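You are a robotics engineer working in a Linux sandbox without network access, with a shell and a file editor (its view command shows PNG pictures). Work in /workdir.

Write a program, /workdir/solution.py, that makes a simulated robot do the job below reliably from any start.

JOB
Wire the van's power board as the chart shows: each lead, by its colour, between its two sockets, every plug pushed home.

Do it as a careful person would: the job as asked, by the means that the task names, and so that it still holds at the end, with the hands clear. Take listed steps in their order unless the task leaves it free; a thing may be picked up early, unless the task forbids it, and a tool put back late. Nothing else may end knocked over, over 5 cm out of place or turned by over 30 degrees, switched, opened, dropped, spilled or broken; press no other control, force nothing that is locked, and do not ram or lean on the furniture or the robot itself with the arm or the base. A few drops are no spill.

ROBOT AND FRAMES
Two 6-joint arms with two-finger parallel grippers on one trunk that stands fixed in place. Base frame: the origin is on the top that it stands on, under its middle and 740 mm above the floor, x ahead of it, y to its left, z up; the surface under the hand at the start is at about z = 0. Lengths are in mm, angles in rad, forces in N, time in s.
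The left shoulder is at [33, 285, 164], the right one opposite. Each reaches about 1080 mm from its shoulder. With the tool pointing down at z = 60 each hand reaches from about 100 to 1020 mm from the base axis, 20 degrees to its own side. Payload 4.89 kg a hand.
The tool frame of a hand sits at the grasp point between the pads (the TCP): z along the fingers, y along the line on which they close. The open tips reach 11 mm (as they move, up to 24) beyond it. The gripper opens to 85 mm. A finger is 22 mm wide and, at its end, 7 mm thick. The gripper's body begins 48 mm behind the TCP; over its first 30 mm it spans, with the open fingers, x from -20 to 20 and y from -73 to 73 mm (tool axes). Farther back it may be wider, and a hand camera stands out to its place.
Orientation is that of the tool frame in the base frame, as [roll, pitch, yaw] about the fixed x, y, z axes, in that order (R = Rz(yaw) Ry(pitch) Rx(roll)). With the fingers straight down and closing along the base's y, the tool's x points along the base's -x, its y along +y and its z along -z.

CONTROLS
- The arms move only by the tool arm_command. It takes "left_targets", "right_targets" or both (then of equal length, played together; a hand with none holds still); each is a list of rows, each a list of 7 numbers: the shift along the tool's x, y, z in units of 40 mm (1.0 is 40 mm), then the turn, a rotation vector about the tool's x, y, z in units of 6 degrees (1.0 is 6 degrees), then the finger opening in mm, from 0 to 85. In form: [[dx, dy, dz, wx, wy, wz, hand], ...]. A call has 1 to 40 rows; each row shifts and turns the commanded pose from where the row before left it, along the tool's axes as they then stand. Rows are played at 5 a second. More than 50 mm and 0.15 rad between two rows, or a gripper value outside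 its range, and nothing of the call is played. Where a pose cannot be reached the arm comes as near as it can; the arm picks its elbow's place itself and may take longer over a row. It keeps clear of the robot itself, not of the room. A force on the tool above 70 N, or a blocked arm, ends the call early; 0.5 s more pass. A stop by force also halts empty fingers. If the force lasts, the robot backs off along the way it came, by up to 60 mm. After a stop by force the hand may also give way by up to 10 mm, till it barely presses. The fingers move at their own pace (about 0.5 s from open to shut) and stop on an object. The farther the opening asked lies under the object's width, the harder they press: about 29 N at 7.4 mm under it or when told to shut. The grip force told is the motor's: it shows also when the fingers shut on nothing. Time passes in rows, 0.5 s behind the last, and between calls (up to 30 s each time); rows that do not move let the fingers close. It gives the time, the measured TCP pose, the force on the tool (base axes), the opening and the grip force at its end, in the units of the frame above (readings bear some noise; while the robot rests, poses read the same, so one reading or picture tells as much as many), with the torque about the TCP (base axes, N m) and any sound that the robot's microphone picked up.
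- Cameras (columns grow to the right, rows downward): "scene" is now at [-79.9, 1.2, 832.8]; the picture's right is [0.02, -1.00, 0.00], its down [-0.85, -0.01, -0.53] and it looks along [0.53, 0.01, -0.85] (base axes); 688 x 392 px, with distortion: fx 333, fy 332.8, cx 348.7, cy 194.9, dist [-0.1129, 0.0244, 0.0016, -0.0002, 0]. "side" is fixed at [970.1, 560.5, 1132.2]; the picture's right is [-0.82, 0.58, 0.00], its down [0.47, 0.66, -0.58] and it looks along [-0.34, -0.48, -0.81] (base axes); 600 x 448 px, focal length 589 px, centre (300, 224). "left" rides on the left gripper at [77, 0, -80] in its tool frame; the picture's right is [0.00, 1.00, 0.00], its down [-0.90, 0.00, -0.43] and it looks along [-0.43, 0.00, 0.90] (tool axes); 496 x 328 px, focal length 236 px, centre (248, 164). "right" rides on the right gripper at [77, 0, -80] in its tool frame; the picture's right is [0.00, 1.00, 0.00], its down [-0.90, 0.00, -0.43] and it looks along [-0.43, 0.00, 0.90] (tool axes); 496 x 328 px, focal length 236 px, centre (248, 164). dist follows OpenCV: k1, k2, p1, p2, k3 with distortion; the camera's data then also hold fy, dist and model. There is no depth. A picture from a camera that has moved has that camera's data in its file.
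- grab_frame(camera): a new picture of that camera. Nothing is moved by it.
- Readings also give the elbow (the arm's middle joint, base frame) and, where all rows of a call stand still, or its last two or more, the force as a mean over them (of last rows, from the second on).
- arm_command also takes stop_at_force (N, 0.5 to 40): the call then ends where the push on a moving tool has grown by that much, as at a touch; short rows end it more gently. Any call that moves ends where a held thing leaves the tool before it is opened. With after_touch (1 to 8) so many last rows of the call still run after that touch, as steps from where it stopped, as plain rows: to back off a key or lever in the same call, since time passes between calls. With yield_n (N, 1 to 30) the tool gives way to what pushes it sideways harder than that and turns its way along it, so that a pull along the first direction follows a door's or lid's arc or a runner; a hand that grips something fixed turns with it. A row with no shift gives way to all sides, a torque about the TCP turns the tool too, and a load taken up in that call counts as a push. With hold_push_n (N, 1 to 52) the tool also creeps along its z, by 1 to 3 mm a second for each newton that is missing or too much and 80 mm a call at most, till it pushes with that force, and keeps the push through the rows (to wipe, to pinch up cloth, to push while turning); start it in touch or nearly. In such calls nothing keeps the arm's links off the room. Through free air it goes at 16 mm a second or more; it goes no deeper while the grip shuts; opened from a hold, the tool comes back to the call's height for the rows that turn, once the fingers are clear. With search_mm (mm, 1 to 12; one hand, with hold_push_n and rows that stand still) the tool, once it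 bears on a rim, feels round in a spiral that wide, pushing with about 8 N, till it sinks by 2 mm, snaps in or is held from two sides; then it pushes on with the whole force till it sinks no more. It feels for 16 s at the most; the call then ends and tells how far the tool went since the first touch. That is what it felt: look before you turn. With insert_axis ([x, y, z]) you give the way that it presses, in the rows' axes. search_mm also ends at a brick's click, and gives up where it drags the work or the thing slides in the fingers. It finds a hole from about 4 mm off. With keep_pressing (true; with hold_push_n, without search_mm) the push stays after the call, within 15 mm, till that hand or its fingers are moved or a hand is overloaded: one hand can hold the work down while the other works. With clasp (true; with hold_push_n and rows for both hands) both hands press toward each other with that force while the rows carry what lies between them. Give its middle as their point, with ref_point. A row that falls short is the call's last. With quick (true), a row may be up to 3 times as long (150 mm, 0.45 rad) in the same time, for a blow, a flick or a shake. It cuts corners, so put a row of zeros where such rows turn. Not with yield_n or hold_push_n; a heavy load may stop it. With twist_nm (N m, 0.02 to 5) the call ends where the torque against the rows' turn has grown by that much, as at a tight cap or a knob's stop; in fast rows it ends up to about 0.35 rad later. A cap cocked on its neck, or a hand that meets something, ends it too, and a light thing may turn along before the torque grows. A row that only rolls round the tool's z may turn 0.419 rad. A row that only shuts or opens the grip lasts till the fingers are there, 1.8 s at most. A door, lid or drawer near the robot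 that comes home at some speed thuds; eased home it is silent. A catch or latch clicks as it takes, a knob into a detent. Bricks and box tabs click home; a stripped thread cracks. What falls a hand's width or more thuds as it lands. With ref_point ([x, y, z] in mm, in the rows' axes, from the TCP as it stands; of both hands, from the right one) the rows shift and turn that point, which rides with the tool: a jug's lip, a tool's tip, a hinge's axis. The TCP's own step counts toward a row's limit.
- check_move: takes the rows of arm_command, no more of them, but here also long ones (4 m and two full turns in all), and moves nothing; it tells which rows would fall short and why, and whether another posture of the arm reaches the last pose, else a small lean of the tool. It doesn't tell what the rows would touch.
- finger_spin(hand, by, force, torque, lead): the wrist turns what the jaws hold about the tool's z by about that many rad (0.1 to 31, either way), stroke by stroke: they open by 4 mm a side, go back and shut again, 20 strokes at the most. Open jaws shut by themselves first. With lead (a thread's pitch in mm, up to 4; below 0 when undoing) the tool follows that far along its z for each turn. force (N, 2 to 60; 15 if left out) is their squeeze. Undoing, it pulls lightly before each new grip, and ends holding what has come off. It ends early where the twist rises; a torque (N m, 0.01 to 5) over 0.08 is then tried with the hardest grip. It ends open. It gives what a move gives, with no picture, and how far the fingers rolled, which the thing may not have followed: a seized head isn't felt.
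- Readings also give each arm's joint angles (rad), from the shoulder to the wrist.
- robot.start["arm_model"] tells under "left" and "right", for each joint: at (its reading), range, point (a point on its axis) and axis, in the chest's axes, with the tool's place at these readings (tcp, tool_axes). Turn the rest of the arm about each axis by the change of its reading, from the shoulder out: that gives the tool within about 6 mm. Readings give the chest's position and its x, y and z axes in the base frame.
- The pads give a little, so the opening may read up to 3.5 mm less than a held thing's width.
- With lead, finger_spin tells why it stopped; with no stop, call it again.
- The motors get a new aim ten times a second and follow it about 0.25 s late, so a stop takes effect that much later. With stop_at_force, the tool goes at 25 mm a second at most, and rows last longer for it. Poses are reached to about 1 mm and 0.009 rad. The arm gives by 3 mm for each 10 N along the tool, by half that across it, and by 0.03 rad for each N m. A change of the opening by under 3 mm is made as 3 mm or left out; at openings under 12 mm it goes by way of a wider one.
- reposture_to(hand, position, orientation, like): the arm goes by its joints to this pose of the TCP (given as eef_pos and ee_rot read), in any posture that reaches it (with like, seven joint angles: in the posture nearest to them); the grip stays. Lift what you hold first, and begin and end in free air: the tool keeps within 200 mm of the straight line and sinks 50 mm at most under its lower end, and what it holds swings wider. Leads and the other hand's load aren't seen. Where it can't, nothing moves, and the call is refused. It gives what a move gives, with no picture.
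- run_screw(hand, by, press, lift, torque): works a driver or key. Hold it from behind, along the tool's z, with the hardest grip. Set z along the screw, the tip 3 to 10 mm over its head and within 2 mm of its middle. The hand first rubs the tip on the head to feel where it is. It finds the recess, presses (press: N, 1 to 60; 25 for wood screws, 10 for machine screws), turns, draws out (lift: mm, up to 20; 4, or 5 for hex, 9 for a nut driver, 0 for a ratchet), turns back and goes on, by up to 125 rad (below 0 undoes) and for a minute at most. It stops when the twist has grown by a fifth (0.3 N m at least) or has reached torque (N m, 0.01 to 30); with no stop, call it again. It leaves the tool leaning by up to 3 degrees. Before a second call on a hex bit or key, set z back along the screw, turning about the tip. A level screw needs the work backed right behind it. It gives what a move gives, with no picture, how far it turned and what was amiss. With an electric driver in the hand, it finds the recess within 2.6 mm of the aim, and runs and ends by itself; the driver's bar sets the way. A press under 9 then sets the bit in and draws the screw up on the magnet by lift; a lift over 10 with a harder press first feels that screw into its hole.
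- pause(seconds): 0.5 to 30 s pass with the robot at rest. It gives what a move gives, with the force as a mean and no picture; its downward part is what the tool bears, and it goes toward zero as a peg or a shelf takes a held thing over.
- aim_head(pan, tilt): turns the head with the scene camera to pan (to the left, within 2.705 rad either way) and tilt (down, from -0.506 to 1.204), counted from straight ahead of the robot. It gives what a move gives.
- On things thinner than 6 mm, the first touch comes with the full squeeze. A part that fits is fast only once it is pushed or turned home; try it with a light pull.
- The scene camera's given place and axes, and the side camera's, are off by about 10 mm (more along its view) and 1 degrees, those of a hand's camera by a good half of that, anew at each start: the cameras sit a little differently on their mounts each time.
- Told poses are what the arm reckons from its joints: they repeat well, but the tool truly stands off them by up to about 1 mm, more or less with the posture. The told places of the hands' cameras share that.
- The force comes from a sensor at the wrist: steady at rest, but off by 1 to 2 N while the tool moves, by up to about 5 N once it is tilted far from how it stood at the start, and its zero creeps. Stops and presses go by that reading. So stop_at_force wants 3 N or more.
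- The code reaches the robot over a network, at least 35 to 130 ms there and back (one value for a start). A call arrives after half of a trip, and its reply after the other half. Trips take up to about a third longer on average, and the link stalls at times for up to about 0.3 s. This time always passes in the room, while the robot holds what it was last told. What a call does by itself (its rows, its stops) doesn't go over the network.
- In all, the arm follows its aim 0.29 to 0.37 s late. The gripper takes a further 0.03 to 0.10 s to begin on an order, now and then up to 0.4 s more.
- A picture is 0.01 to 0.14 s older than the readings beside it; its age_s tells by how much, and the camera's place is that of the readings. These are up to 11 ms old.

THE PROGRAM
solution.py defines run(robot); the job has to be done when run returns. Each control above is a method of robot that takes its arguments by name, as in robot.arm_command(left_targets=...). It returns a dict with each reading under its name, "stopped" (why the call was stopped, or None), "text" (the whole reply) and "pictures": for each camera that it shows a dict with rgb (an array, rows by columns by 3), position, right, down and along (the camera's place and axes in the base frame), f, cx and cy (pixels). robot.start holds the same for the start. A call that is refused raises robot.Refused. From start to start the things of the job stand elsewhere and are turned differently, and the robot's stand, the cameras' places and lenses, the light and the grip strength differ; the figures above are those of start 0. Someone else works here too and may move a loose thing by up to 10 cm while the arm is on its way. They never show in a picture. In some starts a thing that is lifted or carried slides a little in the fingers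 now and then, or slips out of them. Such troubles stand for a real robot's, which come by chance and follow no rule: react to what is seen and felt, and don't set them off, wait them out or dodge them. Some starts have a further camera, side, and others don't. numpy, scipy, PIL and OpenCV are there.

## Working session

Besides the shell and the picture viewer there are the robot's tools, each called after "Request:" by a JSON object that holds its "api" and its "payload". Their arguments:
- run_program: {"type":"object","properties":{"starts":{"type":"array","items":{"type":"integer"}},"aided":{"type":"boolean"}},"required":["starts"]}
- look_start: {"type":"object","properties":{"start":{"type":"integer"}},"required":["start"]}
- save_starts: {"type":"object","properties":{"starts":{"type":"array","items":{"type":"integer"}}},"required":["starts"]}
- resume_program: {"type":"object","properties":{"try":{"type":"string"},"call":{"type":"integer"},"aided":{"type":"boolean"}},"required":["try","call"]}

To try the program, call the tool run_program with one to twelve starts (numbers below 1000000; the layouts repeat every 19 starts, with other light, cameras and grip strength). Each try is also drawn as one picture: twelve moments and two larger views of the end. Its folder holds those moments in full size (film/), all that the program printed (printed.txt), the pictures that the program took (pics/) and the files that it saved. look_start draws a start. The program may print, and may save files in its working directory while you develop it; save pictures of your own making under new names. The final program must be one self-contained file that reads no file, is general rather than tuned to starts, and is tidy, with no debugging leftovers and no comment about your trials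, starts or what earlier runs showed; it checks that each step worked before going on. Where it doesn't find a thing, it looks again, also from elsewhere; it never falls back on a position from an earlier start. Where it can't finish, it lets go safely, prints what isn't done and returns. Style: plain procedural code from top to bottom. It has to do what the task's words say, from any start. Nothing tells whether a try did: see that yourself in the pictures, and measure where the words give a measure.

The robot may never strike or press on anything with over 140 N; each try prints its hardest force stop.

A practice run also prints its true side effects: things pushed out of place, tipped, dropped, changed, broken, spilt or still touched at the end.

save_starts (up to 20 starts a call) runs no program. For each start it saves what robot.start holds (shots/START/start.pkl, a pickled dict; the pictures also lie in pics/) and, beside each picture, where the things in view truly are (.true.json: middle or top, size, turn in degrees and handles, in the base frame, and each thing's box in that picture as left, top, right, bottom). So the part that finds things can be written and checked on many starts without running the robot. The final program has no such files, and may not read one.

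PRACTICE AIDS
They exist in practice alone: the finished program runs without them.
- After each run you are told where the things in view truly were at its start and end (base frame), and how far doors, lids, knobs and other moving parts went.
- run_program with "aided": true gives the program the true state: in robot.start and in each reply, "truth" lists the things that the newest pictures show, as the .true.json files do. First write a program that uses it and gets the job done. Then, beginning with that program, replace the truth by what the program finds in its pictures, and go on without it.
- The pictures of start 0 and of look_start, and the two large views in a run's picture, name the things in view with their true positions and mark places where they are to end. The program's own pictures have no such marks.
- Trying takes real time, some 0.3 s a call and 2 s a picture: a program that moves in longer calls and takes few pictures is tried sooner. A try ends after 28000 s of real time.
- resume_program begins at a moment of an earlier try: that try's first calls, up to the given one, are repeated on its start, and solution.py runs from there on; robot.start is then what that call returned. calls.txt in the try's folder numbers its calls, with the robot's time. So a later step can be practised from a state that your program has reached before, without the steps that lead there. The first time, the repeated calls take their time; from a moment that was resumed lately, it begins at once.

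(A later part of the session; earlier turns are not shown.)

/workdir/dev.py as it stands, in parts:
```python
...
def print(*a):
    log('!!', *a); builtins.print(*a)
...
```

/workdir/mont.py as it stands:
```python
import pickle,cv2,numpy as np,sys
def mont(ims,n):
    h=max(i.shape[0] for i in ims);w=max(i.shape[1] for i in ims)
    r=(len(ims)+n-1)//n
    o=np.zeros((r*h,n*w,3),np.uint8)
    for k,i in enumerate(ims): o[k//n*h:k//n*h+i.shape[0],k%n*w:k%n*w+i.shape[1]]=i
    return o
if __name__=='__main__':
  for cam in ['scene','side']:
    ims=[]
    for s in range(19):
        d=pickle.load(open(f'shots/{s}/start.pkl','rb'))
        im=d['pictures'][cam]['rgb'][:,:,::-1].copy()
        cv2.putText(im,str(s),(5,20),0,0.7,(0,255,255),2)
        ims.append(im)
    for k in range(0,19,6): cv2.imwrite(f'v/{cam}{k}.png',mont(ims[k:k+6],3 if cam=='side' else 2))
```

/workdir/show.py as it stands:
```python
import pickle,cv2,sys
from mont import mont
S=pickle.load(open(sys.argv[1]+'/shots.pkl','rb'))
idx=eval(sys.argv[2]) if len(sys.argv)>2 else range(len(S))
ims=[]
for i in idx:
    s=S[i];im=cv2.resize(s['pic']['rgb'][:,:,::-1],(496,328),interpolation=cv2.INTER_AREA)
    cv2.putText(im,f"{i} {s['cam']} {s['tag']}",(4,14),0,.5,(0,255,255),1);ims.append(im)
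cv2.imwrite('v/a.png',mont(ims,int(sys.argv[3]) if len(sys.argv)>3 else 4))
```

```bash
cd /workdir && python show.py runs/011_start13 "[22,35,54,55,56,57]" 3; python - <<'E'
import pickle
S=pickle.load(open('/workdir/runs/011_start13/shots.pkl','rb'))
for i in (54,55,56,57): print([(t['centre'],t['tilt']) for t in S[i]['truth'] if t['name']=='yellow plug'])
E
```

```text
[([489.0, 53.0, 494.0], 3), ([531.0, 90.0, 219.0], 24)]
[([489.0, 53.0, 494.0], 3), ([504.0, 86.0, 217.0], 28)]
[([489.0, 53.0, 494.0], 3), ([504.0, 86.0, 217.0], 28)]
[([588.0, -337.0, 311.0], 3), ([522.0, -242.0, 277.0], 13)]
```

View /workdir/v/a.png

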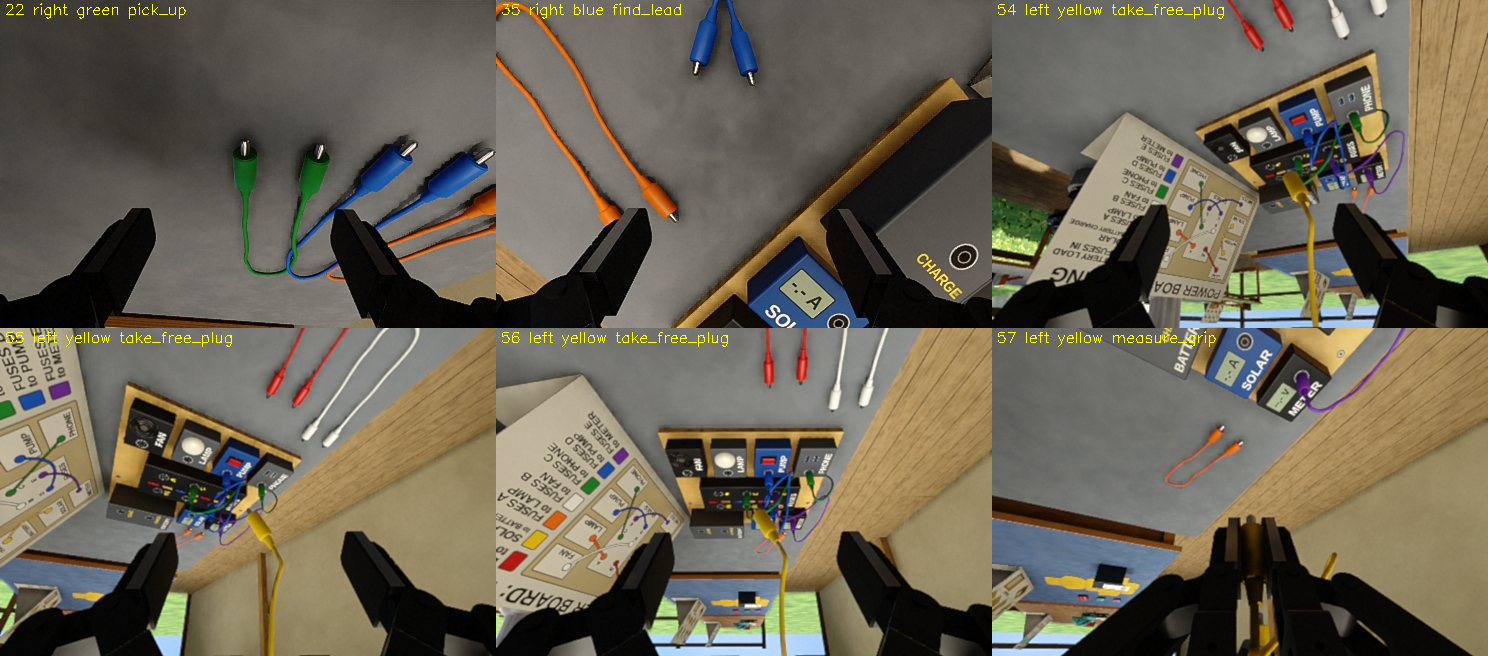

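```bash
cd /workdir && wc -l parts/*.py dev.py && cat parts/10_base.py
```

```text
  357 parts/10_base.py
  110 parts/20_board.py
   89 parts/30_chart.py
  145 parts/40_plugs.py
  212 parts/50_leads.py
  174 parts/60_insert.py
   53 parts/70_run.py
   70 dev.py
 1210 total
"""Wire the power board as its chart shows.

One hand lifts a lead by a plug, the other takes the plug that then hangs
free, and each pushes its plug into its socket.  Lengths in mm, angles in rad.
"""
import itertools
from types import SimpleNamespace

import cv2
import numpy as np
from scipy import ndimage
from scipy.optimize import least_squares
from scipy.spatial.transform import Rotation

HANDS = ("left", "right")
OTHER = {"left": "right", "right": "left"}
SIDE = {"left": 1, "right": -1}
UP = np.array([0.0, 0.0, 1.0])
DEG = np.pi / 180

# The board, from the middle of its fuse box: sockets, and blocks as
# x from, x to, y from, y to, top.
SOCKETS = {
    "LOAD": (-114, -106, 66), "CHARGE": (-56, -106, 66),
    "SOLAR": (36, -97, 40), "METER": (116, -97, 40),
    "IN": (-60, -26, 42), "A": (-60, 26, 42), "B": (0, -26, 42),
    "C": (0, 26, 42), "D": (60, -26, 42), "E": (60, 26, 42),
    "FAN": (-112, 94, 40), "LAMP": (-36, 94, 40),
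    "PUMP": (40, 94, 40), "PHONE": (116, 94, 40),
}
PLATE = (-152, 163, -166, 168, 12)
MODULES = [(-141, -8, -154, -80, 66), (13, 74, -154, -79, 40), (89, 150, -154, -79, 40),
           (-98, 110, -48, 48, 42), (-138, -77, 80, 156, 40), (-62, -1, 80, 156, 40),
           (14, 74, 80, 156, 40), (90, 150, 80, 156, 40)]
BLOCKS = [PLATE, *MODULES, (-58, -22, 112, 148, 58), (22, 50, 122, 144, 48)]
RING_RADII = (3.75, 8.25)

# A plug, along its axis from the middle of its body; the pin points forward.
PLUG_RADIUS, BODY_HALF, PIN_TIP, SLEEVE_END = 7.0, 14.5, 23.5, -24.5
CABLE_LENGTH, CABLE_BEND, CABLE_SPAN = 354.0, 22.0, 300.0

# The chart's sheet, and the place and scale of the board's plan on it.
CHART_WIDTH, CHART_HEIGHT, CHART_SLOPE = 420.0, 306.0, 60 * DEG
PLAN_MIDDLE, PLAN_SCALE = np.array([-70.75, 146.0, 0.0]), 0.762

HUES = {"red": 2, "orange": 24, "yellow": 49, "green": 125, "blue": 216, "purple": 282}
COLOURS = (*HUES, "white")

# A hand's pose is (x, y, z, yaw, tilt): the place of the shut finger tips, the
# bearing of the camera's side of the hand, and how far the fingers point that
# way from straight down.  The fingers always close along a level line.
TIPS = np.array([0.0, 0.0, 24.0])
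LENS = np.array([77.0, 0.0, -80.0])
LENS_TILT = 25.4 * DEG
PICK_TILT = 60 * DEG
PLUG_TILT = PICK_TILT - 90 * DEG
CARRY_HEIGHT = 260.0  # clears the arches of plugged cables
HAND_BALLS = np.array([  # x, y, z in the tool frame, and radius
    (0, 0, -5, 16), (0, 30, -35, 18), (0, -30, -35, 18), (0, 45, -62, 22), (0, -45, -62, 22),
    (0, 0, -65, 24), (0, 0, -120, 42), (0, 0, -160, 44), (0, 0, -200, 44), (0, 0, -245, 50),
    (-44, 12, -97, 16), (-44, -12, -97, 16), (80, 10, -97, 20), (80, -10, -97, 20)], float)


class Trouble(Exception):
    """A step did not work."""


# ---------------------------------------------------------------- geometry

def unit(v):
    return np.asarray(v, float) / np.linalg.norm(v, axis=-1, keepdims=True)


def level(bearing):
    return np.array([np.cos(bearing), np.sin(bearing), 0.0])


def bearing_of(v):
    return np.arctan2(v[1], v[0])


def wrap(angle):
    return (angle + np.pi) % (2 * np.pi) - np.pi


def turned(yaw):
    return Rotation.from_rotvec(yaw * UP).as_matrix()


def tool_axes(yaw, tilt):
    x = np.cos(tilt) * level(yaw) + np.sin(tilt) * UP
    z = np.sin(tilt) * level(yaw) - np.cos(tilt) * UP
    return np.column_stack([x, level(yaw - np.pi / 2), z])


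def tool_frame(pose):
    axes = tool_axes(pose[3], pose[4])
    return pose[:3] - axes @ TIPS, axes


def pose_with(tool_point, place, yaw, tilt):
    """The pose that brings a point of the tool frame to a place."""
    return np.r_[place + tool_axes(yaw, tilt) @ (TIPS - tool_point), yaw, tilt]


def viewing_pose(target, distance, yaw, tilt):
    """The pose that shows a target in the part of the picture that the fingers leave free."""
    sight = tool_axes(yaw, tilt - LENS_TILT + 10 * DEG)[:, 2]
    return pose_with(LENS, target - distance * sight, yaw, tilt)


def shifted(pose, shift):
    return pose + np.r_[shift, 0, 0]


def on_board(job, points):
    return job.board[:3] + np.asarray(points, float) @ turned(job.board[3]).T


def grip_point(grip, along):
    """A point on a held plug's axis, in the tool frame."""
    return grip.centre + along * np.array([np.cos(grip.angle), 0, np.sin(grip.angle)])


def held_point(job, hand, pose, along):
    tcp, axes = tool_frame(pose)
    return tcp + axes @ grip_point(job.held[hand], along)


def plugged_ends(job):
    return [name for name, colour in job.plugged.items() if colour == job.colour]


def chart_axes(chart):
    """Right, up the slope and out of the sheet, for a chart at (x, y, yaw) of its foot."""
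    slope = np.sin(CHART_SLOPE) * UP - np.cos(CHART_SLOPE) * level(chart[2])
    right = level(chart[2] + np.pi / 2)
    return np.column_stack([right, slope, np.cross(right, slope)])


# ---------------------------------------------------------------- reach and clearance

def arm_posture(job, hand, pose):
    """The six joint angles for a pose and balls that fill the arm, or None out of reach."""
    upper, fore, offset, wrist_link, tool_length = 425.0, 392.0, 134.0, 100.0, 242.0
    side, base = SIDE[hand], job.base[hand]
    tcp, axes = tool_frame(pose)
    wrist = tcp - tool_length * axes[:, 2]
    radius = np.hypot(*(wrist - base)[:2])
    if radius < 1.5 * offset:
        return None
    pan = bearing_of(wrist - base) + side * np.arcsin(offset / radius)
    ahead, inward = level(pan), level(pan - side * np.pi / 2)
    link = unit(side * np.cross(inward, axes[:, 2]))
    knuckle = wrist - wrist_link * link
    out, high = (knuckle - base) @ ahead, knuckle[2] - base[2]
    cosine = (out ** 2 + high ** 2 - upper ** 2 - fore ** 2) / (2 * upper * fore)
    if abs(cosine) > 0.97:
        return None
    bend = np.arccos(cosine)
    lift = np.arctan2(out, high) - np.arctan2(fore * np.sin(bend), upper + fore * cosine)
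    joints = np.array([-side * pan, lift, bend, lift + bend + np.arctan2(link[2], link @ ahead),
                       np.arccos(inward @ axes[:, 2]),
                       side * np.arctan2(-link @ axes[:, 1], -link @ axes[:, 0])])
    low, top = job.limits[hand].T
    if np.any(joints < low + 0.08) or np.any(joints > top - 0.08) or np.sin(joints[4]) < 0.3:
        return None
    elbow = base + upper * (np.sin(lift) * ahead + np.cos(lift) * UP)
    links = [(base + 138 * inward, elbow + 138 * inward, 40, 43),
             (elbow + 150 * inward, elbow, 4, 64),
             (elbow + 7 * inward, knuckle - 127 * inward, 12, 44),
             (knuckle - 140 * inward, knuckle, 4, 48), (knuckle - 20 * link, wrist, 4, 48)]
    balls = [np.c_[np.linspace(a, b, n), np.full(n, r)] for a, b, n, r in links]
    return joints, np.vstack(balls + [np.c_[tcp + HAND_BALLS[:, :3] @ axes.T, HAND_BALLS[:, 3]]])


def box_distance(points, low, high):
    return np.linalg.norm(points - np.clip(points, low, high), axis=-1)


def board_distance(job, points):
    local = (points - job.board[:3]) @ turned(job.board[3])
    return np.min([box_distance(local, (x0, y0, -50), (x1, y1, top))
                   for x0, x1, y0, y1, top in BLOCKS], axis=0)


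def clearance(job, poses):
    """The room to spare round the arms in these poses; below 0 they come too near something."""
    room, arms = [], []
    for hand, pose in poses.items():
        posture = arm_posture(job, hand, pose)
        if posture is None:
            return -1000.0
        centres, radii = posture[1][:, :3], posture[1][:, 3]
        arms.append((centres, radii))
        local = (centres - np.r_[job.chart[:2], 0]) @ chart_axes(job.chart)
        half = CHART_WIDTH / 2 + job.chart_doubt
        room.append(box_distance(local, (-half, 0, -4), (half, CHART_HEIGHT, 0)) - radii - 3)
        room.append(centres[:, 2] - radii)
        if job.board is not None:
            room.append(board_distance(job, centres) - radii)
        for name in job.plugged:
            foot = on_board(job, SOCKETS[name])
            room.append(box_distance(centres, foot, foot + 30 * UP) - radii - PLUG_RADIUS)
    if len(arms) == 2:
        (a, a_radii), (b, b_radii) = arms
        room.append(np.linalg.norm(a[:, None] - b, axis=2) - a_radii[:, None] - b_radii - 30)
    return min(r.min() for r in room)


def slack(job, poses):
    """How much farther the plugs of the lead in hand could part before its cable is taut."""
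    ends = [held_point(job, hand, poses[hand], -40) for hand in job.held]
    ends += [on_board(job, SOCKETS[name]) + 55 * UP for name in plugged_ends(job)]
    return CABLE_SPAN - (np.linalg.norm(ends[0] - ends[1]) if len(ends) == 2 else 0)


# ---------------------------------------------------------------- moving

def measured_frame(job, hand):
    return (np.array(job.reading[hand + "_eef_pos"], float),
            Rotation.from_euler("xyz", job.reading[hand + "_ee_rot"]).as_matrix())


def unwound(job, hand, pose):
    """The pose with its yaw counted so that the wrist never turns through its end stop."""
    posture = arm_posture(job, hand, pose)
    near = np.pi if posture is None else np.pi + SIDE[hand] * (posture[0][5] - posture[0][0])
    return np.r_[pose[:3], near + wrap(pose[3] - near), pose[4]]


def adopt_measured_pose(job, hand):
    tcp, axes = job.aim[hand] = measured_frame(job, hand)
    yaw = bearing_of(axes[:, 1]) + np.pi / 2
    tilt = np.arctan2(axes[:, 2] @ level(yaw), -axes[2, 2])
    job.pose[hand] = unwound(job, hand, np.r_[tcp + axes @ TIPS, yaw, tilt])


def steps_between(job, start, goals, step, eased=False):
    """Poses of both hands, about a step apart, on the straight way to the goals."""
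    start = {h: unwound(job, h, start[h]) for h in HANDS}
    change = {h: unwound(job, h, goals.get(h, start[h])) - start[h] for h in HANDS}
    length = max(max(np.linalg.norm(c[:3]) / step, np.hypot(c[3], c[4]) / 0.13)
                 for c in change.values())
    count = max(1, int(np.ceil(length * (1.5 if eased else 1))))
    shares = np.arange(1, count + 1) / count
    if eased:
        shares = shares ** 2 * (3 - 2 * shares)
    return [{h: start[h] + s * change[h] for h in HANDS} for s in shares]


def way_is_clear(job, stations):
    here = dict(job.pose)
    least_room, least_slack = min(0, clearance(job, here) - 2), min(0, slack(job, here) - 2)
    for goals in stations:
        steps = steps_between(job, here, goals, 25)
        if any(slack(job, poses) < least_slack or clearance(job, poses) < least_room
               for poses in reversed(steps)):
            return False
        here = steps[-1]
    return True


def play(job, steps, hands, **options):
    """Send poses to the arms as rows; give the reason if that was stopped."""
    for first in range(0, len(steps), 40):
        rows = {hand + "_targets": [] for hand in hands}
        for poses, hand in itertools.product(steps[first:first + 40], hands):
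            (tcp, axes), aim = job.aim[hand], tool_frame(poses[hand])
            turn = Rotation.from_matrix(axes.T @ aim[1]).as_rotvec()
            row = np.r_[(aim[0] - tcp) @ axes / 40, turn / (6 * DEG), job.opening[hand]]
            rows[hand + "_targets"].append(row.tolist())
            job.aim[hand], job.pose[hand] = aim, poses[hand]
        job.reading = job.robot.arm_command(**rows, **options)
        stopped = job.reading["stopped"]
        short = any(np.linalg.norm(measured_frame(job, h)[0] - job.aim[h][0]) > 15 for h in hands)
        if stopped or short:
            for hand in hands:
                adopt_measured_pose(job, hand)
            return stopped or "the arm fell short"
    return None


def move(job, *stations, step=40, eased=False, **options):
    """Move straight through stations, each a dict of poses by hand."""
    steps = [dict(job.pose)]
    for goals in stations:
        steps += steps_between(job, steps[-1], goals, step, eased)
    hands = [h for h in HANDS if any(h in goals for goals in stations)]
    return play(job, steps[1:], hands, **options)


def raised(pose, height=CARRY_HEIGHT):
    return shifted(pose, max(0, height - pose[2]) * UP)


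def possible_ways(job, goals):
    """Lists of stations that lead to the goals, over the top unless these are near; plain ones first."""
    if not job.plugged or all(np.linalg.norm((p - job.pose[h])[:2]) < 90 for h, p in goals.items()):
        yield [goals]
    for height in (CARRY_HEIGHT, 150):
        rise, over = ({h: raised(poses[h], height) for h in goals} for poses in (job.pose, goals))
        yield [rise, over, goals]
        for back, lean in itertools.product((0, 80, 160, -80), (1, 0)):
            yield [rise, *({h: p * (1, 1, 1, 1, lean) - (back, 0, 0, 0, 0) for h, p in poses.items()}
                           for poses in (rise, over)), over, goals]
        yield [rise, {h: rest_pose(job, h) for h in goals}, over, goals]
    random = np.random.default_rng(0)
    for _ in range(60):
        detour = {h: (unwound(job, h, p) + job.pose[h]) / 2 + random.normal(0, (90, 90, 60, 0.6, 0.4))
                  for h, p in goals.items()}
        yield [rise, {h: raised(p, 150) for h, p in detour.items()}, over, goals]


def find_way(job, goals):
    if clearance(job, goals) < 0 or clearance(job, {**job.pose, **goals}) < min(0, clearance(job, job.pose)):
        return None
    return next((way for way in possible_ways(job, goals) if way_is_clear(job, way)), None)


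def travel(job, goals, **options):
    if all(np.allclose(unwound(job, h, pose), job.pose[h]) for h, pose in goals.items()):
        return
    way = find_way(job, goals)
    if way is None:
        raise Trouble("no clear way for the arms")
    stopped = move(job, *way, **options)
    if stopped:
        raise Trouble(stopped)


def set_fingers(job, hand, opening):
    job.opening[hand] = opening
    play(job, [dict(job.pose)], [hand])
    return job.reading[hand + "_gripper_width"]


def rest_pose(job, hand):
    return np.r_[job.base[hand][:2] + (440, -SIDE[hand] * 40), 280, np.pi, 0]


def new_job(robot):
    """Everything that is known about the robot and the work, filled in as it goes on."""
    start = robot.start
    job = SimpleNamespace(
        robot=robot, reading=start, pose={}, aim={}, base={}, limits={},
        opening={h: 85.0 for h in HANDS}, mount={h: np.zeros(6) for h in HANDS},
        board=None, chart=np.array([300.0, 0.0, 0.0]), chart_doubt=100.0,
        random=np.random.default_rng(0), wiring=None, overviews=[], colour=None, plugged={}, held={})
    for hand in HANDS:
        model = start["arm_model"][hand]
        job.base[hand] = np.add(model["point"][0], start["chest position"])
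        job.limits[hand] = np.delete(np.array(model["range"]), 2, axis=0)
        adopt_measured_pose(job, hand)
    return job
```

```bash
cd /workdir && cat parts/40_plugs.py
```

```text
# ---------------------------------------------------------------- finding plugs

def tint_map(rgb, colour):
    """How well each pixel, lit or in shade, agrees with a lead's colour: 0 to 1."""
    smooth = cv2.GaussianBlur(rgb.astype(np.float32), (0, 0), 0.6)
    hue, saturation, value = cv2.split(cv2.cvtColor(smooth, cv2.COLOR_RGB2HSV))
    if colour == "white":
        return np.clip((0.4 - saturation) / 0.15, 0, 1) * np.clip((value - 15) / 30, 0, 1)
    width, least = (10, 0.45) if colour in ("red", "orange", "yellow") else (25, 0.3)
    off = np.abs((hue - HUES[colour] + 180) % 360 - 180)
    return (np.clip(3 - 2.5 * off / width, 0, 1) * np.clip((saturation - least) / 0.2, 0, 1)
            * np.clip((value - 8) / 16, 0, 1))


def plug_outline(view, centres, axes, grow):
    """Pixels round the outlines of plugs, grown by so many pixels."""
    flank = [(along, PLUG_RADIUS, 0) for along in np.linspace(-12, 12, 7)]
    sleeve = [(-20, 3.7, 0), (-23, 3.1, 0), (-28, 1.8, 0)]
    front = [(BODY_HALF, 6.2, angle) for angle in (0.7, 1.05, 1.4)]
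    back = [(-BODY_HALF, 6.2, -angle) for angle in (0.45, 0.65)]
    along, radius, angle = np.array(flank + sleeve + front + back).T
    sight = centres - view.position
    grow = (grow * (sight @ view.axes[:, 2]) / view.f)[:, None]
    along = along + grow * np.sign(angle)
    radius = np.maximum(radius + grow * (angle == 0), 0)
    across = unit(np.cross(axes, sight))
    bulge = np.cross(across, axes) * -np.sign(np.sum(axes * sight, axis=1))[:, None]
    spine = (centres[:, None] + along[..., None] * axes[:, None]
             + (radius * np.sin(angle))[..., None] * bulge[:, None])
    half = (radius * np.cos(angle))[..., None] * across[:, None]
    return project(view, np.concatenate([spine + half, spine - half], axis=1))


def plug_layers(views, colour):
    """For each view an image of two colour channels, brightness and the lead's tint."""
    layers = []
    for view in views:
        red, green, blue = cv2.split(np.log(cv2.GaussianBlur(view.rgb + np.float32(25), (0, 0), 0.6)))
        layers.append(np.dstack([red - green, green - blue, (red + green + blue) / 3,
                                 tint_map(view.rgb, colour)]))
    return layers


def plug_scores(views, layers, centres, axes, reach):
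    """For each view and plug: how much of its outline is an edge with the right colour inside."""
    scores = []
    for view, layer in zip(views, layers):
        core, inner, outer = (sample(layer, plug_outline(view, centres, axes, grow))
                              for grow in (-reach - 1, -reach, reach))
        edge = np.linalg.norm((inner - outer)[..., :3], axis=2)
        uneven = np.linalg.norm(core[..., :2] - core[..., :2].mean(axis=1, keepdims=True), axis=2)
        right = core[..., 3] / (1 + uneven ** 2)
        scores.append(np.mean(right * edge / (edge + 0.2), axis=1))
    return np.array(scores)


def refine_plug(views, layers, centre, axis, freedom, spread=1.0):
    """Fit a plug's outline by a shrinking random search, within the span of the rows of freedom."""
    random = np.random.default_rng(0)
    for size in spread * np.geomspace(2.5, 0.25, 12):
        noise = random.normal(size=(2, 200, len(freedom))) @ freedom
        centres, axes = centre + size * noise[0], unit(axis + 0.06 * size * noise[1])
        scores = plug_scores(views, layers, centres, axes, np.clip(size, 0.9, 2.0))
        best = np.argsort(scores.sum(axis=0))[-12:]
        centre, axis = centres[best].mean(axis=0), unit(axes[best].mean(axis=0))
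    scores = plug_scores(views, layers, centre[None], axis[None], 1.3)[:, 0]
    return SimpleNamespace(centre=centre, axis=axis, scores=scores, score=scores.mean())


def tinted(views, layers, places):
    """Those of the places that have the lead's colour in all views."""
    for view, layer in zip(views, layers):
        pixels = project(view, places).T[::-1]
        places = places[ndimage.map_coordinates(cv2.blur(layer[..., 3], (5, 5)), pixels, order=1) > 0.5]
    return places


def search_plugs(views, layers, centres, axes, freedom, count):
    """Up to count plugs near the given centres and axes, the best first."""
    if not len(centres):
        return []
    scores = np.hstack([
        [plug_scores(views, layers, part, np.tile(axis, (len(part), 1)), 2.0).sum(axis=0) for axis in axes]
        for part in np.array_split(centres, len(centres) // 2000 + 1)])
    plugs = []
    while len(plugs) < count and scores.max() > 0:
        which, where = peak(scores)
        plugs.append(refine_plug(views, layers, centres[where], axes[which], freedom))
        scores[:, np.linalg.norm(centres - centres[where], axis=1) < 13] = 0
    return sorted(plugs, key=lambda plug: -plug.score)


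def bright_spots(view):
    """Pixels of things as narrow as a plug that are paler than what lies round them."""
    grey = cv2.GaussianBlur(view.rgb.min(axis=2).astype(np.float32), (0, 0), 0.8)
    width = int(24 * view.f / view.position[2]) | 1
    round_about = cv2.morphologyEx(grey, cv2.MORPH_OPEN, np.ones((width, width)))
    return grey > 1.06 * round_about + 10


def lying_plugs(job, view, colour, middle, reach):
    """Plugs of a colour that lie flat on the table within reach of a place."""
    centres = level_grid(np.r_[middle[:2], PLUG_RADIUS], reach, reach, 2.5).reshape(-1, 3)
    centres = centres[board_distance(job, centres) > 5]
    if colour == "white":
        solid = ndimage.binary_erosion(bright_spots(view), iterations=2)
        centres = centres[ndimage.map_coordinates(solid, project(view, centres).T[::-1], order=0)]
    axes = [level(bearing) for bearing in np.arange(0, 360, 12) * DEG]
    layers = plug_layers([view], colour)
    plugs = search_plugs([view], layers, tinted([view], layers, centres), axes, np.eye(3)[:2], 4)
    return [plug for plug in plugs if plug.score > max(0.55, plugs[0].score - 0.1)]


def clutter(view, plug):
    """The share of the fingers' room beside a lying plug that leads take up."""
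    leads = np.max([bright_spots(view), *(tint_map(view.rgb, colour) for colour in HUES)], axis=0)
    room = np.vstack([level_grid(np.array([0, side, -3]), 16, 5, 1.0) for side in (-16, 16)])
    places = plug.centre + room @ turned(bearing_of(plug.axis)).T
    return sample(leads, project(view, places)).mean()


def hanging_plug(views, colour, middle, reach):
    """The plug of a colour that hangs within reach of a place, or None."""
    layer = level_grid(middle, reach, reach, 3.0).reshape(-1, 3)
    centres = np.vstack([layer + height * UP for height in np.arange(-reach / 2, reach, 3.0)])
    layers = plug_layers(views, colour)
    plugs = search_plugs(views, layers, tinted(views, layers, centres), [-UP], np.eye(3), 3)
    return plugs[0] if plugs and plugs[0].score > 0.35 else None


def held_plug(job, hand, views):
    """The plug in a hand, from the views of that hand and of the other one."""
    (tcp, axes), grip = measured_frame(job, hand), job.held[hand]
    layers = plug_layers(views, job.colour)
    side = np.sign((views[1].position - tcp) @ axes[:, 1])
    finger = np.array(list(itertools.product((-13, 13), (6 * side, 16 * side), (-50, 26))))
    hidden = np.zeros(layers[1].shape[:2], np.uint8)
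    cv2.fillConvexPoly(hidden, cv2.convexHull(np.int32(project(views[1], tcp + finger @ axes.T))), 1)
    layers[1][hidden > 0, 3] = 0
    centres = tcp + (grip.centre + level_grid(0, 15, 15, 1.5).reshape(-1, 3)[:, (0, 2, 1)]) @ axes.T
    leans = [axes @ level(grip.angle + lean)[[0, 2, 1]] for lean in np.arange(-36, 37, 6) * DEG]
    plugs = search_plugs(views, layers, centres, leans, np.eye(3), 2)
    return plugs[0] if plugs else None
```

```bash
cd /workdir && cat parts/50_leads.py
```

```text
# ---------------------------------------------------------------- picking a lead up

def grasp(job, hand, pose, centre, angle):
    """Go straight to a pose and shut the fingers on the plug that is there."""
    before, opening = job.pose[hand], job.opening[hand]
    blocked = move(job, {hand: pose}, step=10, stop_at_force=10)
    if blocked or not 11.5 < set_fingers(job, hand, 0) < 15.2:
        set_fingers(job, hand, opening)
        move(job, {hand: before}, step=10)
        raise Trouble("the fingers met something" if blocked else "the fingers missed the plug")
    tcp, axes = measured_frame(job, hand)
    job.held[hand] = SimpleNamespace(centre=(centre - tcp) @ axes * (1, 0, 1), angle=angle)


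def check_grips(job):
    lost = [hand for hand in job.held if job.reading[hand + "_gripper_width"] < 2]
    for hand in lost:
        del job.held[hand]
    if lost:
        raise Trouble("a plug slipped out of the fingers")


def lift_clear(job, hand):
    """Rise to carrying height, stepping aside wherever a cable holds the hand back."""
    for swing in (np.pi, np.pi / 2, -np.pi / 2, 0):
        low = job.pose[hand]
        if low[2] > CARRY_HEIGHT - 1 or not move(job, {hand: raised(low)}, step=10, stop_at_force=6):
            return
        eased = raised(low, job.pose[hand][2] - 30)
        move(job, {hand: eased}, step=10)
        aside = {hand: shifted(eased, 50 * level(eased[3] + swing))}
        if way_is_clear(job, [aside]):
            move(job, aside, step=10, stop_at_force=6)
    raise Trouble("the hand is caught in a cable")


def nearer_first(job, place):
    return HANDS if place[1] > job.board[1] else HANDS[::-1]


def make_room_for(job, hand, place):
    """Park the other hand, farther out if this one is to work on its side of the table."""
    other = OTHER[hand]
    parked = rest_pose(job, other)
    if abs(parked[1] - place[1]) < 200:
        parked = shifted(parked, (-130, SIDE[other] * 130, 120))
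    travel(job, {other: parked})


def look_down(job, target, distance):
    """A view of a place on the table from above, or None."""
    for hand in nearer_first(job, target):
        make_room_for(job, hand, target)
        job.opening[hand] = 85
        view = look_from(job, hand, [
            viewing_pose(target, distance, np.pi + SIDE[hand] * turn * DEG, tilt * DEG)
            for tilt, turn in itertools.product((15, 0, 30, -15), (90, 60, 120, 30, 0, -45, -90))])
        if view:
            return view
    return None


def survey_table(job, outs):
    views = [look_down(job, on_board(job, (x, side * out, 0)), 260)
             for side, out, x in itertools.product((1, -1), outs, (-80, 90))]
    job.overviews = [view for view in views if view]


def find_lead(job):
    """The plugs of the lead on the table, from a fresh close view, each with its clutter."""
    for outs in ((), (280,), (220, 400)):
        if outs:
            survey_table(job, outs)
        seen = [plug for view in job.overviews
                for plug in lying_plugs(job, view, job.colour, view.position, 260)]
        for rough in sorted(seen, key=lambda plug: -plug.score)[:2 if outs else 1]:
            view = look_down(job, rough.centre, 190)
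            plugs = lying_plugs(job, view, job.colour, rough.centre, 130) if view else []
            for plug in plugs:
                plug.clutter = clutter(view, plug)
            if plugs:
                return plugs
    raise Trouble("the lead was not found")


def picking_pose(plug, turn, angle):
    """The pose that takes a lying plug at an angle to the tool's x; from pi on, from the pin's side."""
    flip = np.pi * (angle > np.pi / 2)
    tilt = angle - flip
    return np.r_[plug.centre[:2], 1 + 11 * abs(np.sin(tilt)), bearing_of(plug.axis) + turn + flip, tilt]


def plan_pick(job, plugs):
    """The best way to pick one of the plugs: (hand, plug, turn off its axis, angle)."""
    options = []
    for hand, plug, turn, (rank, angle) in itertools.product(
            HANDS, plugs, np.array([0, 10, -10, 25, -25]) * DEG,
            enumerate(np.array([60, 30, 0, -20, 180, 210, 225]) * DEG)):
        pose = picking_pose(plug, turn, angle)
        if all(clearance(job, {hand: raised(pose, height)}) > 1 for height in (0, 100, CARRY_HEIGHT)):
            far = hand != nearer_first(job, plug.centre)[0]
            cost = rank + 7 * far + 15 * abs(turn) + 100 * plug.clutter + job.random.random()
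            options.append((cost, (hand, plug, turn, angle)))
    if not options:
        raise Trouble("the plugs are out of reach")
    return min(options, key=lambda option: option[0])[1]


def pick_up(job):
    hand, plug, turn, angle = plan_pick(job, find_lead(job))
    make_room_for(job, hand, plug.centre)
    job.opening[hand] = 85
    travel(job, {hand: shifted(picking_pose(plug, turn, angle), 30 * UP)})
    plugs = lying_plugs(job, look(job, hand), job.colour, plug.centre, 8)
    if not plugs or plugs[0].axis @ plug.axis < 0.97:
        raise Trouble("the plug is no longer where it was")
    pose = picking_pose(plugs[0], turn, angle)
    set_fingers(job, hand, 24 + 20 * abs(turn))
    move(job, {hand: shifted(pose, 22 * UP)})
    grasp(job, hand, pose, plugs[0].centre, angle)


# ---------------------------------------------------------------- taking the second plug

def holding_pose(job, holder, spot, yaw):
    """The holder's pose that lets the free plug hang at a spot."""
    grip = job.held[holder]
    rise = np.arcsin(np.sin(grip.angle - PLUG_TILT))
    arch = rise + np.pi / 2
    ahead = -SLEEVE_END * np.cos(rise) + CABLE_BEND * (1 - np.cos(arch))
    ahead *= 1 if grip.angle < 120 * DEG else -1
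    drop = CABLE_LENGTH + CABLE_BEND * (np.sin(arch) - arch) - SLEEVE_END * (1 - np.sin(rise))
    return pose_with(grip.centre, spot + ahead * level(yaw) + drop * UP, yaw, PLUG_TILT)


def facing_pose(place, yaw, back, above=0):
    return np.r_[place + back * level(yaw) + above * UP, yaw, PLUG_TILT]


def side_looks(spot, yaw):
    return [facing_pose(spot, yaw + swing * DEG, 70, 55) for swing in (-30, 30, 0)]


def plan_hang(job, holder):
    """A spot beside the board where both hands can work: (spot, holder's pose, taker's yaw)."""
    taker, near = OTHER[holder], SIDE[nearer_first(job, job.pose[holder])[0]]
    for side, out, height, turn, x in itertools.product(
            (near, -near), (250, 210), (210, 170, 130), np.array([90, 65, 40]) * DEG, (0, -50, 50)):
        spot, yaw = on_board(job, (x, side * out, height)), np.pi - SIDE[taker] * max(turn, 70 * DEG)
        top = holding_pose(job, holder, spot, np.pi - SIDE[holder] * turn)
        if all(clearance(job, {holder: top, taker: pose}) > 6
               for pose in [facing_pose(spot, yaw, -20), *side_looks(spot, yaw)]):
            return spot, top, yaw
    raise Trouble("there is no room to hand the lead over")


def hoist(job, holder, top):
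    """Raise the lead off its place before carrying it to the pose where it is to hang."""
    lift_clear(job, holder)
    make_room_for(job, holder, job.pose[holder])
    here = job.pose[holder]
    for share, angles in itertools.product((0, 0.5, 1), (here[3:], (here[3], 0), top[3:])):
        high = {holder: np.r_[here[:2] + share * (top - here)[:2], top[2], angles]}
        if way_is_clear(job, [high]):
            move(job, high, step=35, eased=True)
            break
    check_grips(job)
    travel(job, {holder: top}, step=35, eased=True)
    check_grips(job)


def carry_side_by_side(job):
    for x, turn in itertools.product((0, -40), (80, 60, 40)):
        goals = {hand: np.r_[on_board(job, (x, SIDE[hand] * 100, 340)),
                             np.pi - SIDE[hand] * turn * DEG, PLUG_TILT] for hand in HANDS}
        if way_is_clear(job, [goals]):
            move(job, goals, step=30)
            break
    check_grips(job)


def take_free_plug(job):
    """Lift the lead till its free plug hangs, and take that with the other hand."""
    holder, = job.held
    taker = OTHER[holder]
    spot, top, yaw = plan_hang(job, holder)
    if np.linalg.norm((top - job.pose[holder])[:3]) > 5:
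        hoist(job, holder, top)
    job.opening[taker] = 85
    views = [view for view in (look_from(job, taker, [pose]) for pose in side_looks(spot, yaw)) if view]
    check_grips(job)
    plug = hanging_plug(views, job.colour, spot, 60) if len(views) > 1 else None
    if plug is None:
        raise Trouble("the hanging plug was not found")
    job.opening[taker] = 40
    travel(job, {taker: facing_pose(plug.centre, yaw, 25)})
    grasp(job, taker, facing_pose(plug.centre, yaw, -3), plug.centre, PICK_TILT)
    carry_side_by_side(job)


def let_hang(job, hand):
    """Let go of one plug so that it hangs from the other hand, to be taken anew."""
    carry_side_by_side(job)
    spot, top, yaw = plan_hang(job, OTHER[hand])
    above = 25 + 50 * (1 - np.sin(job.held[hand].angle - PLUG_TILT))
    travel(job, {OTHER[hand]: top, hand: facing_pose(spot, yaw, 25, above)}, step=30)
    check_grips(job)
    del job.held[hand]
    set_fingers(job, hand, 85)
    move(job, {hand: facing_pose(spot, yaw, 80, above + 20)}, step=20)
```

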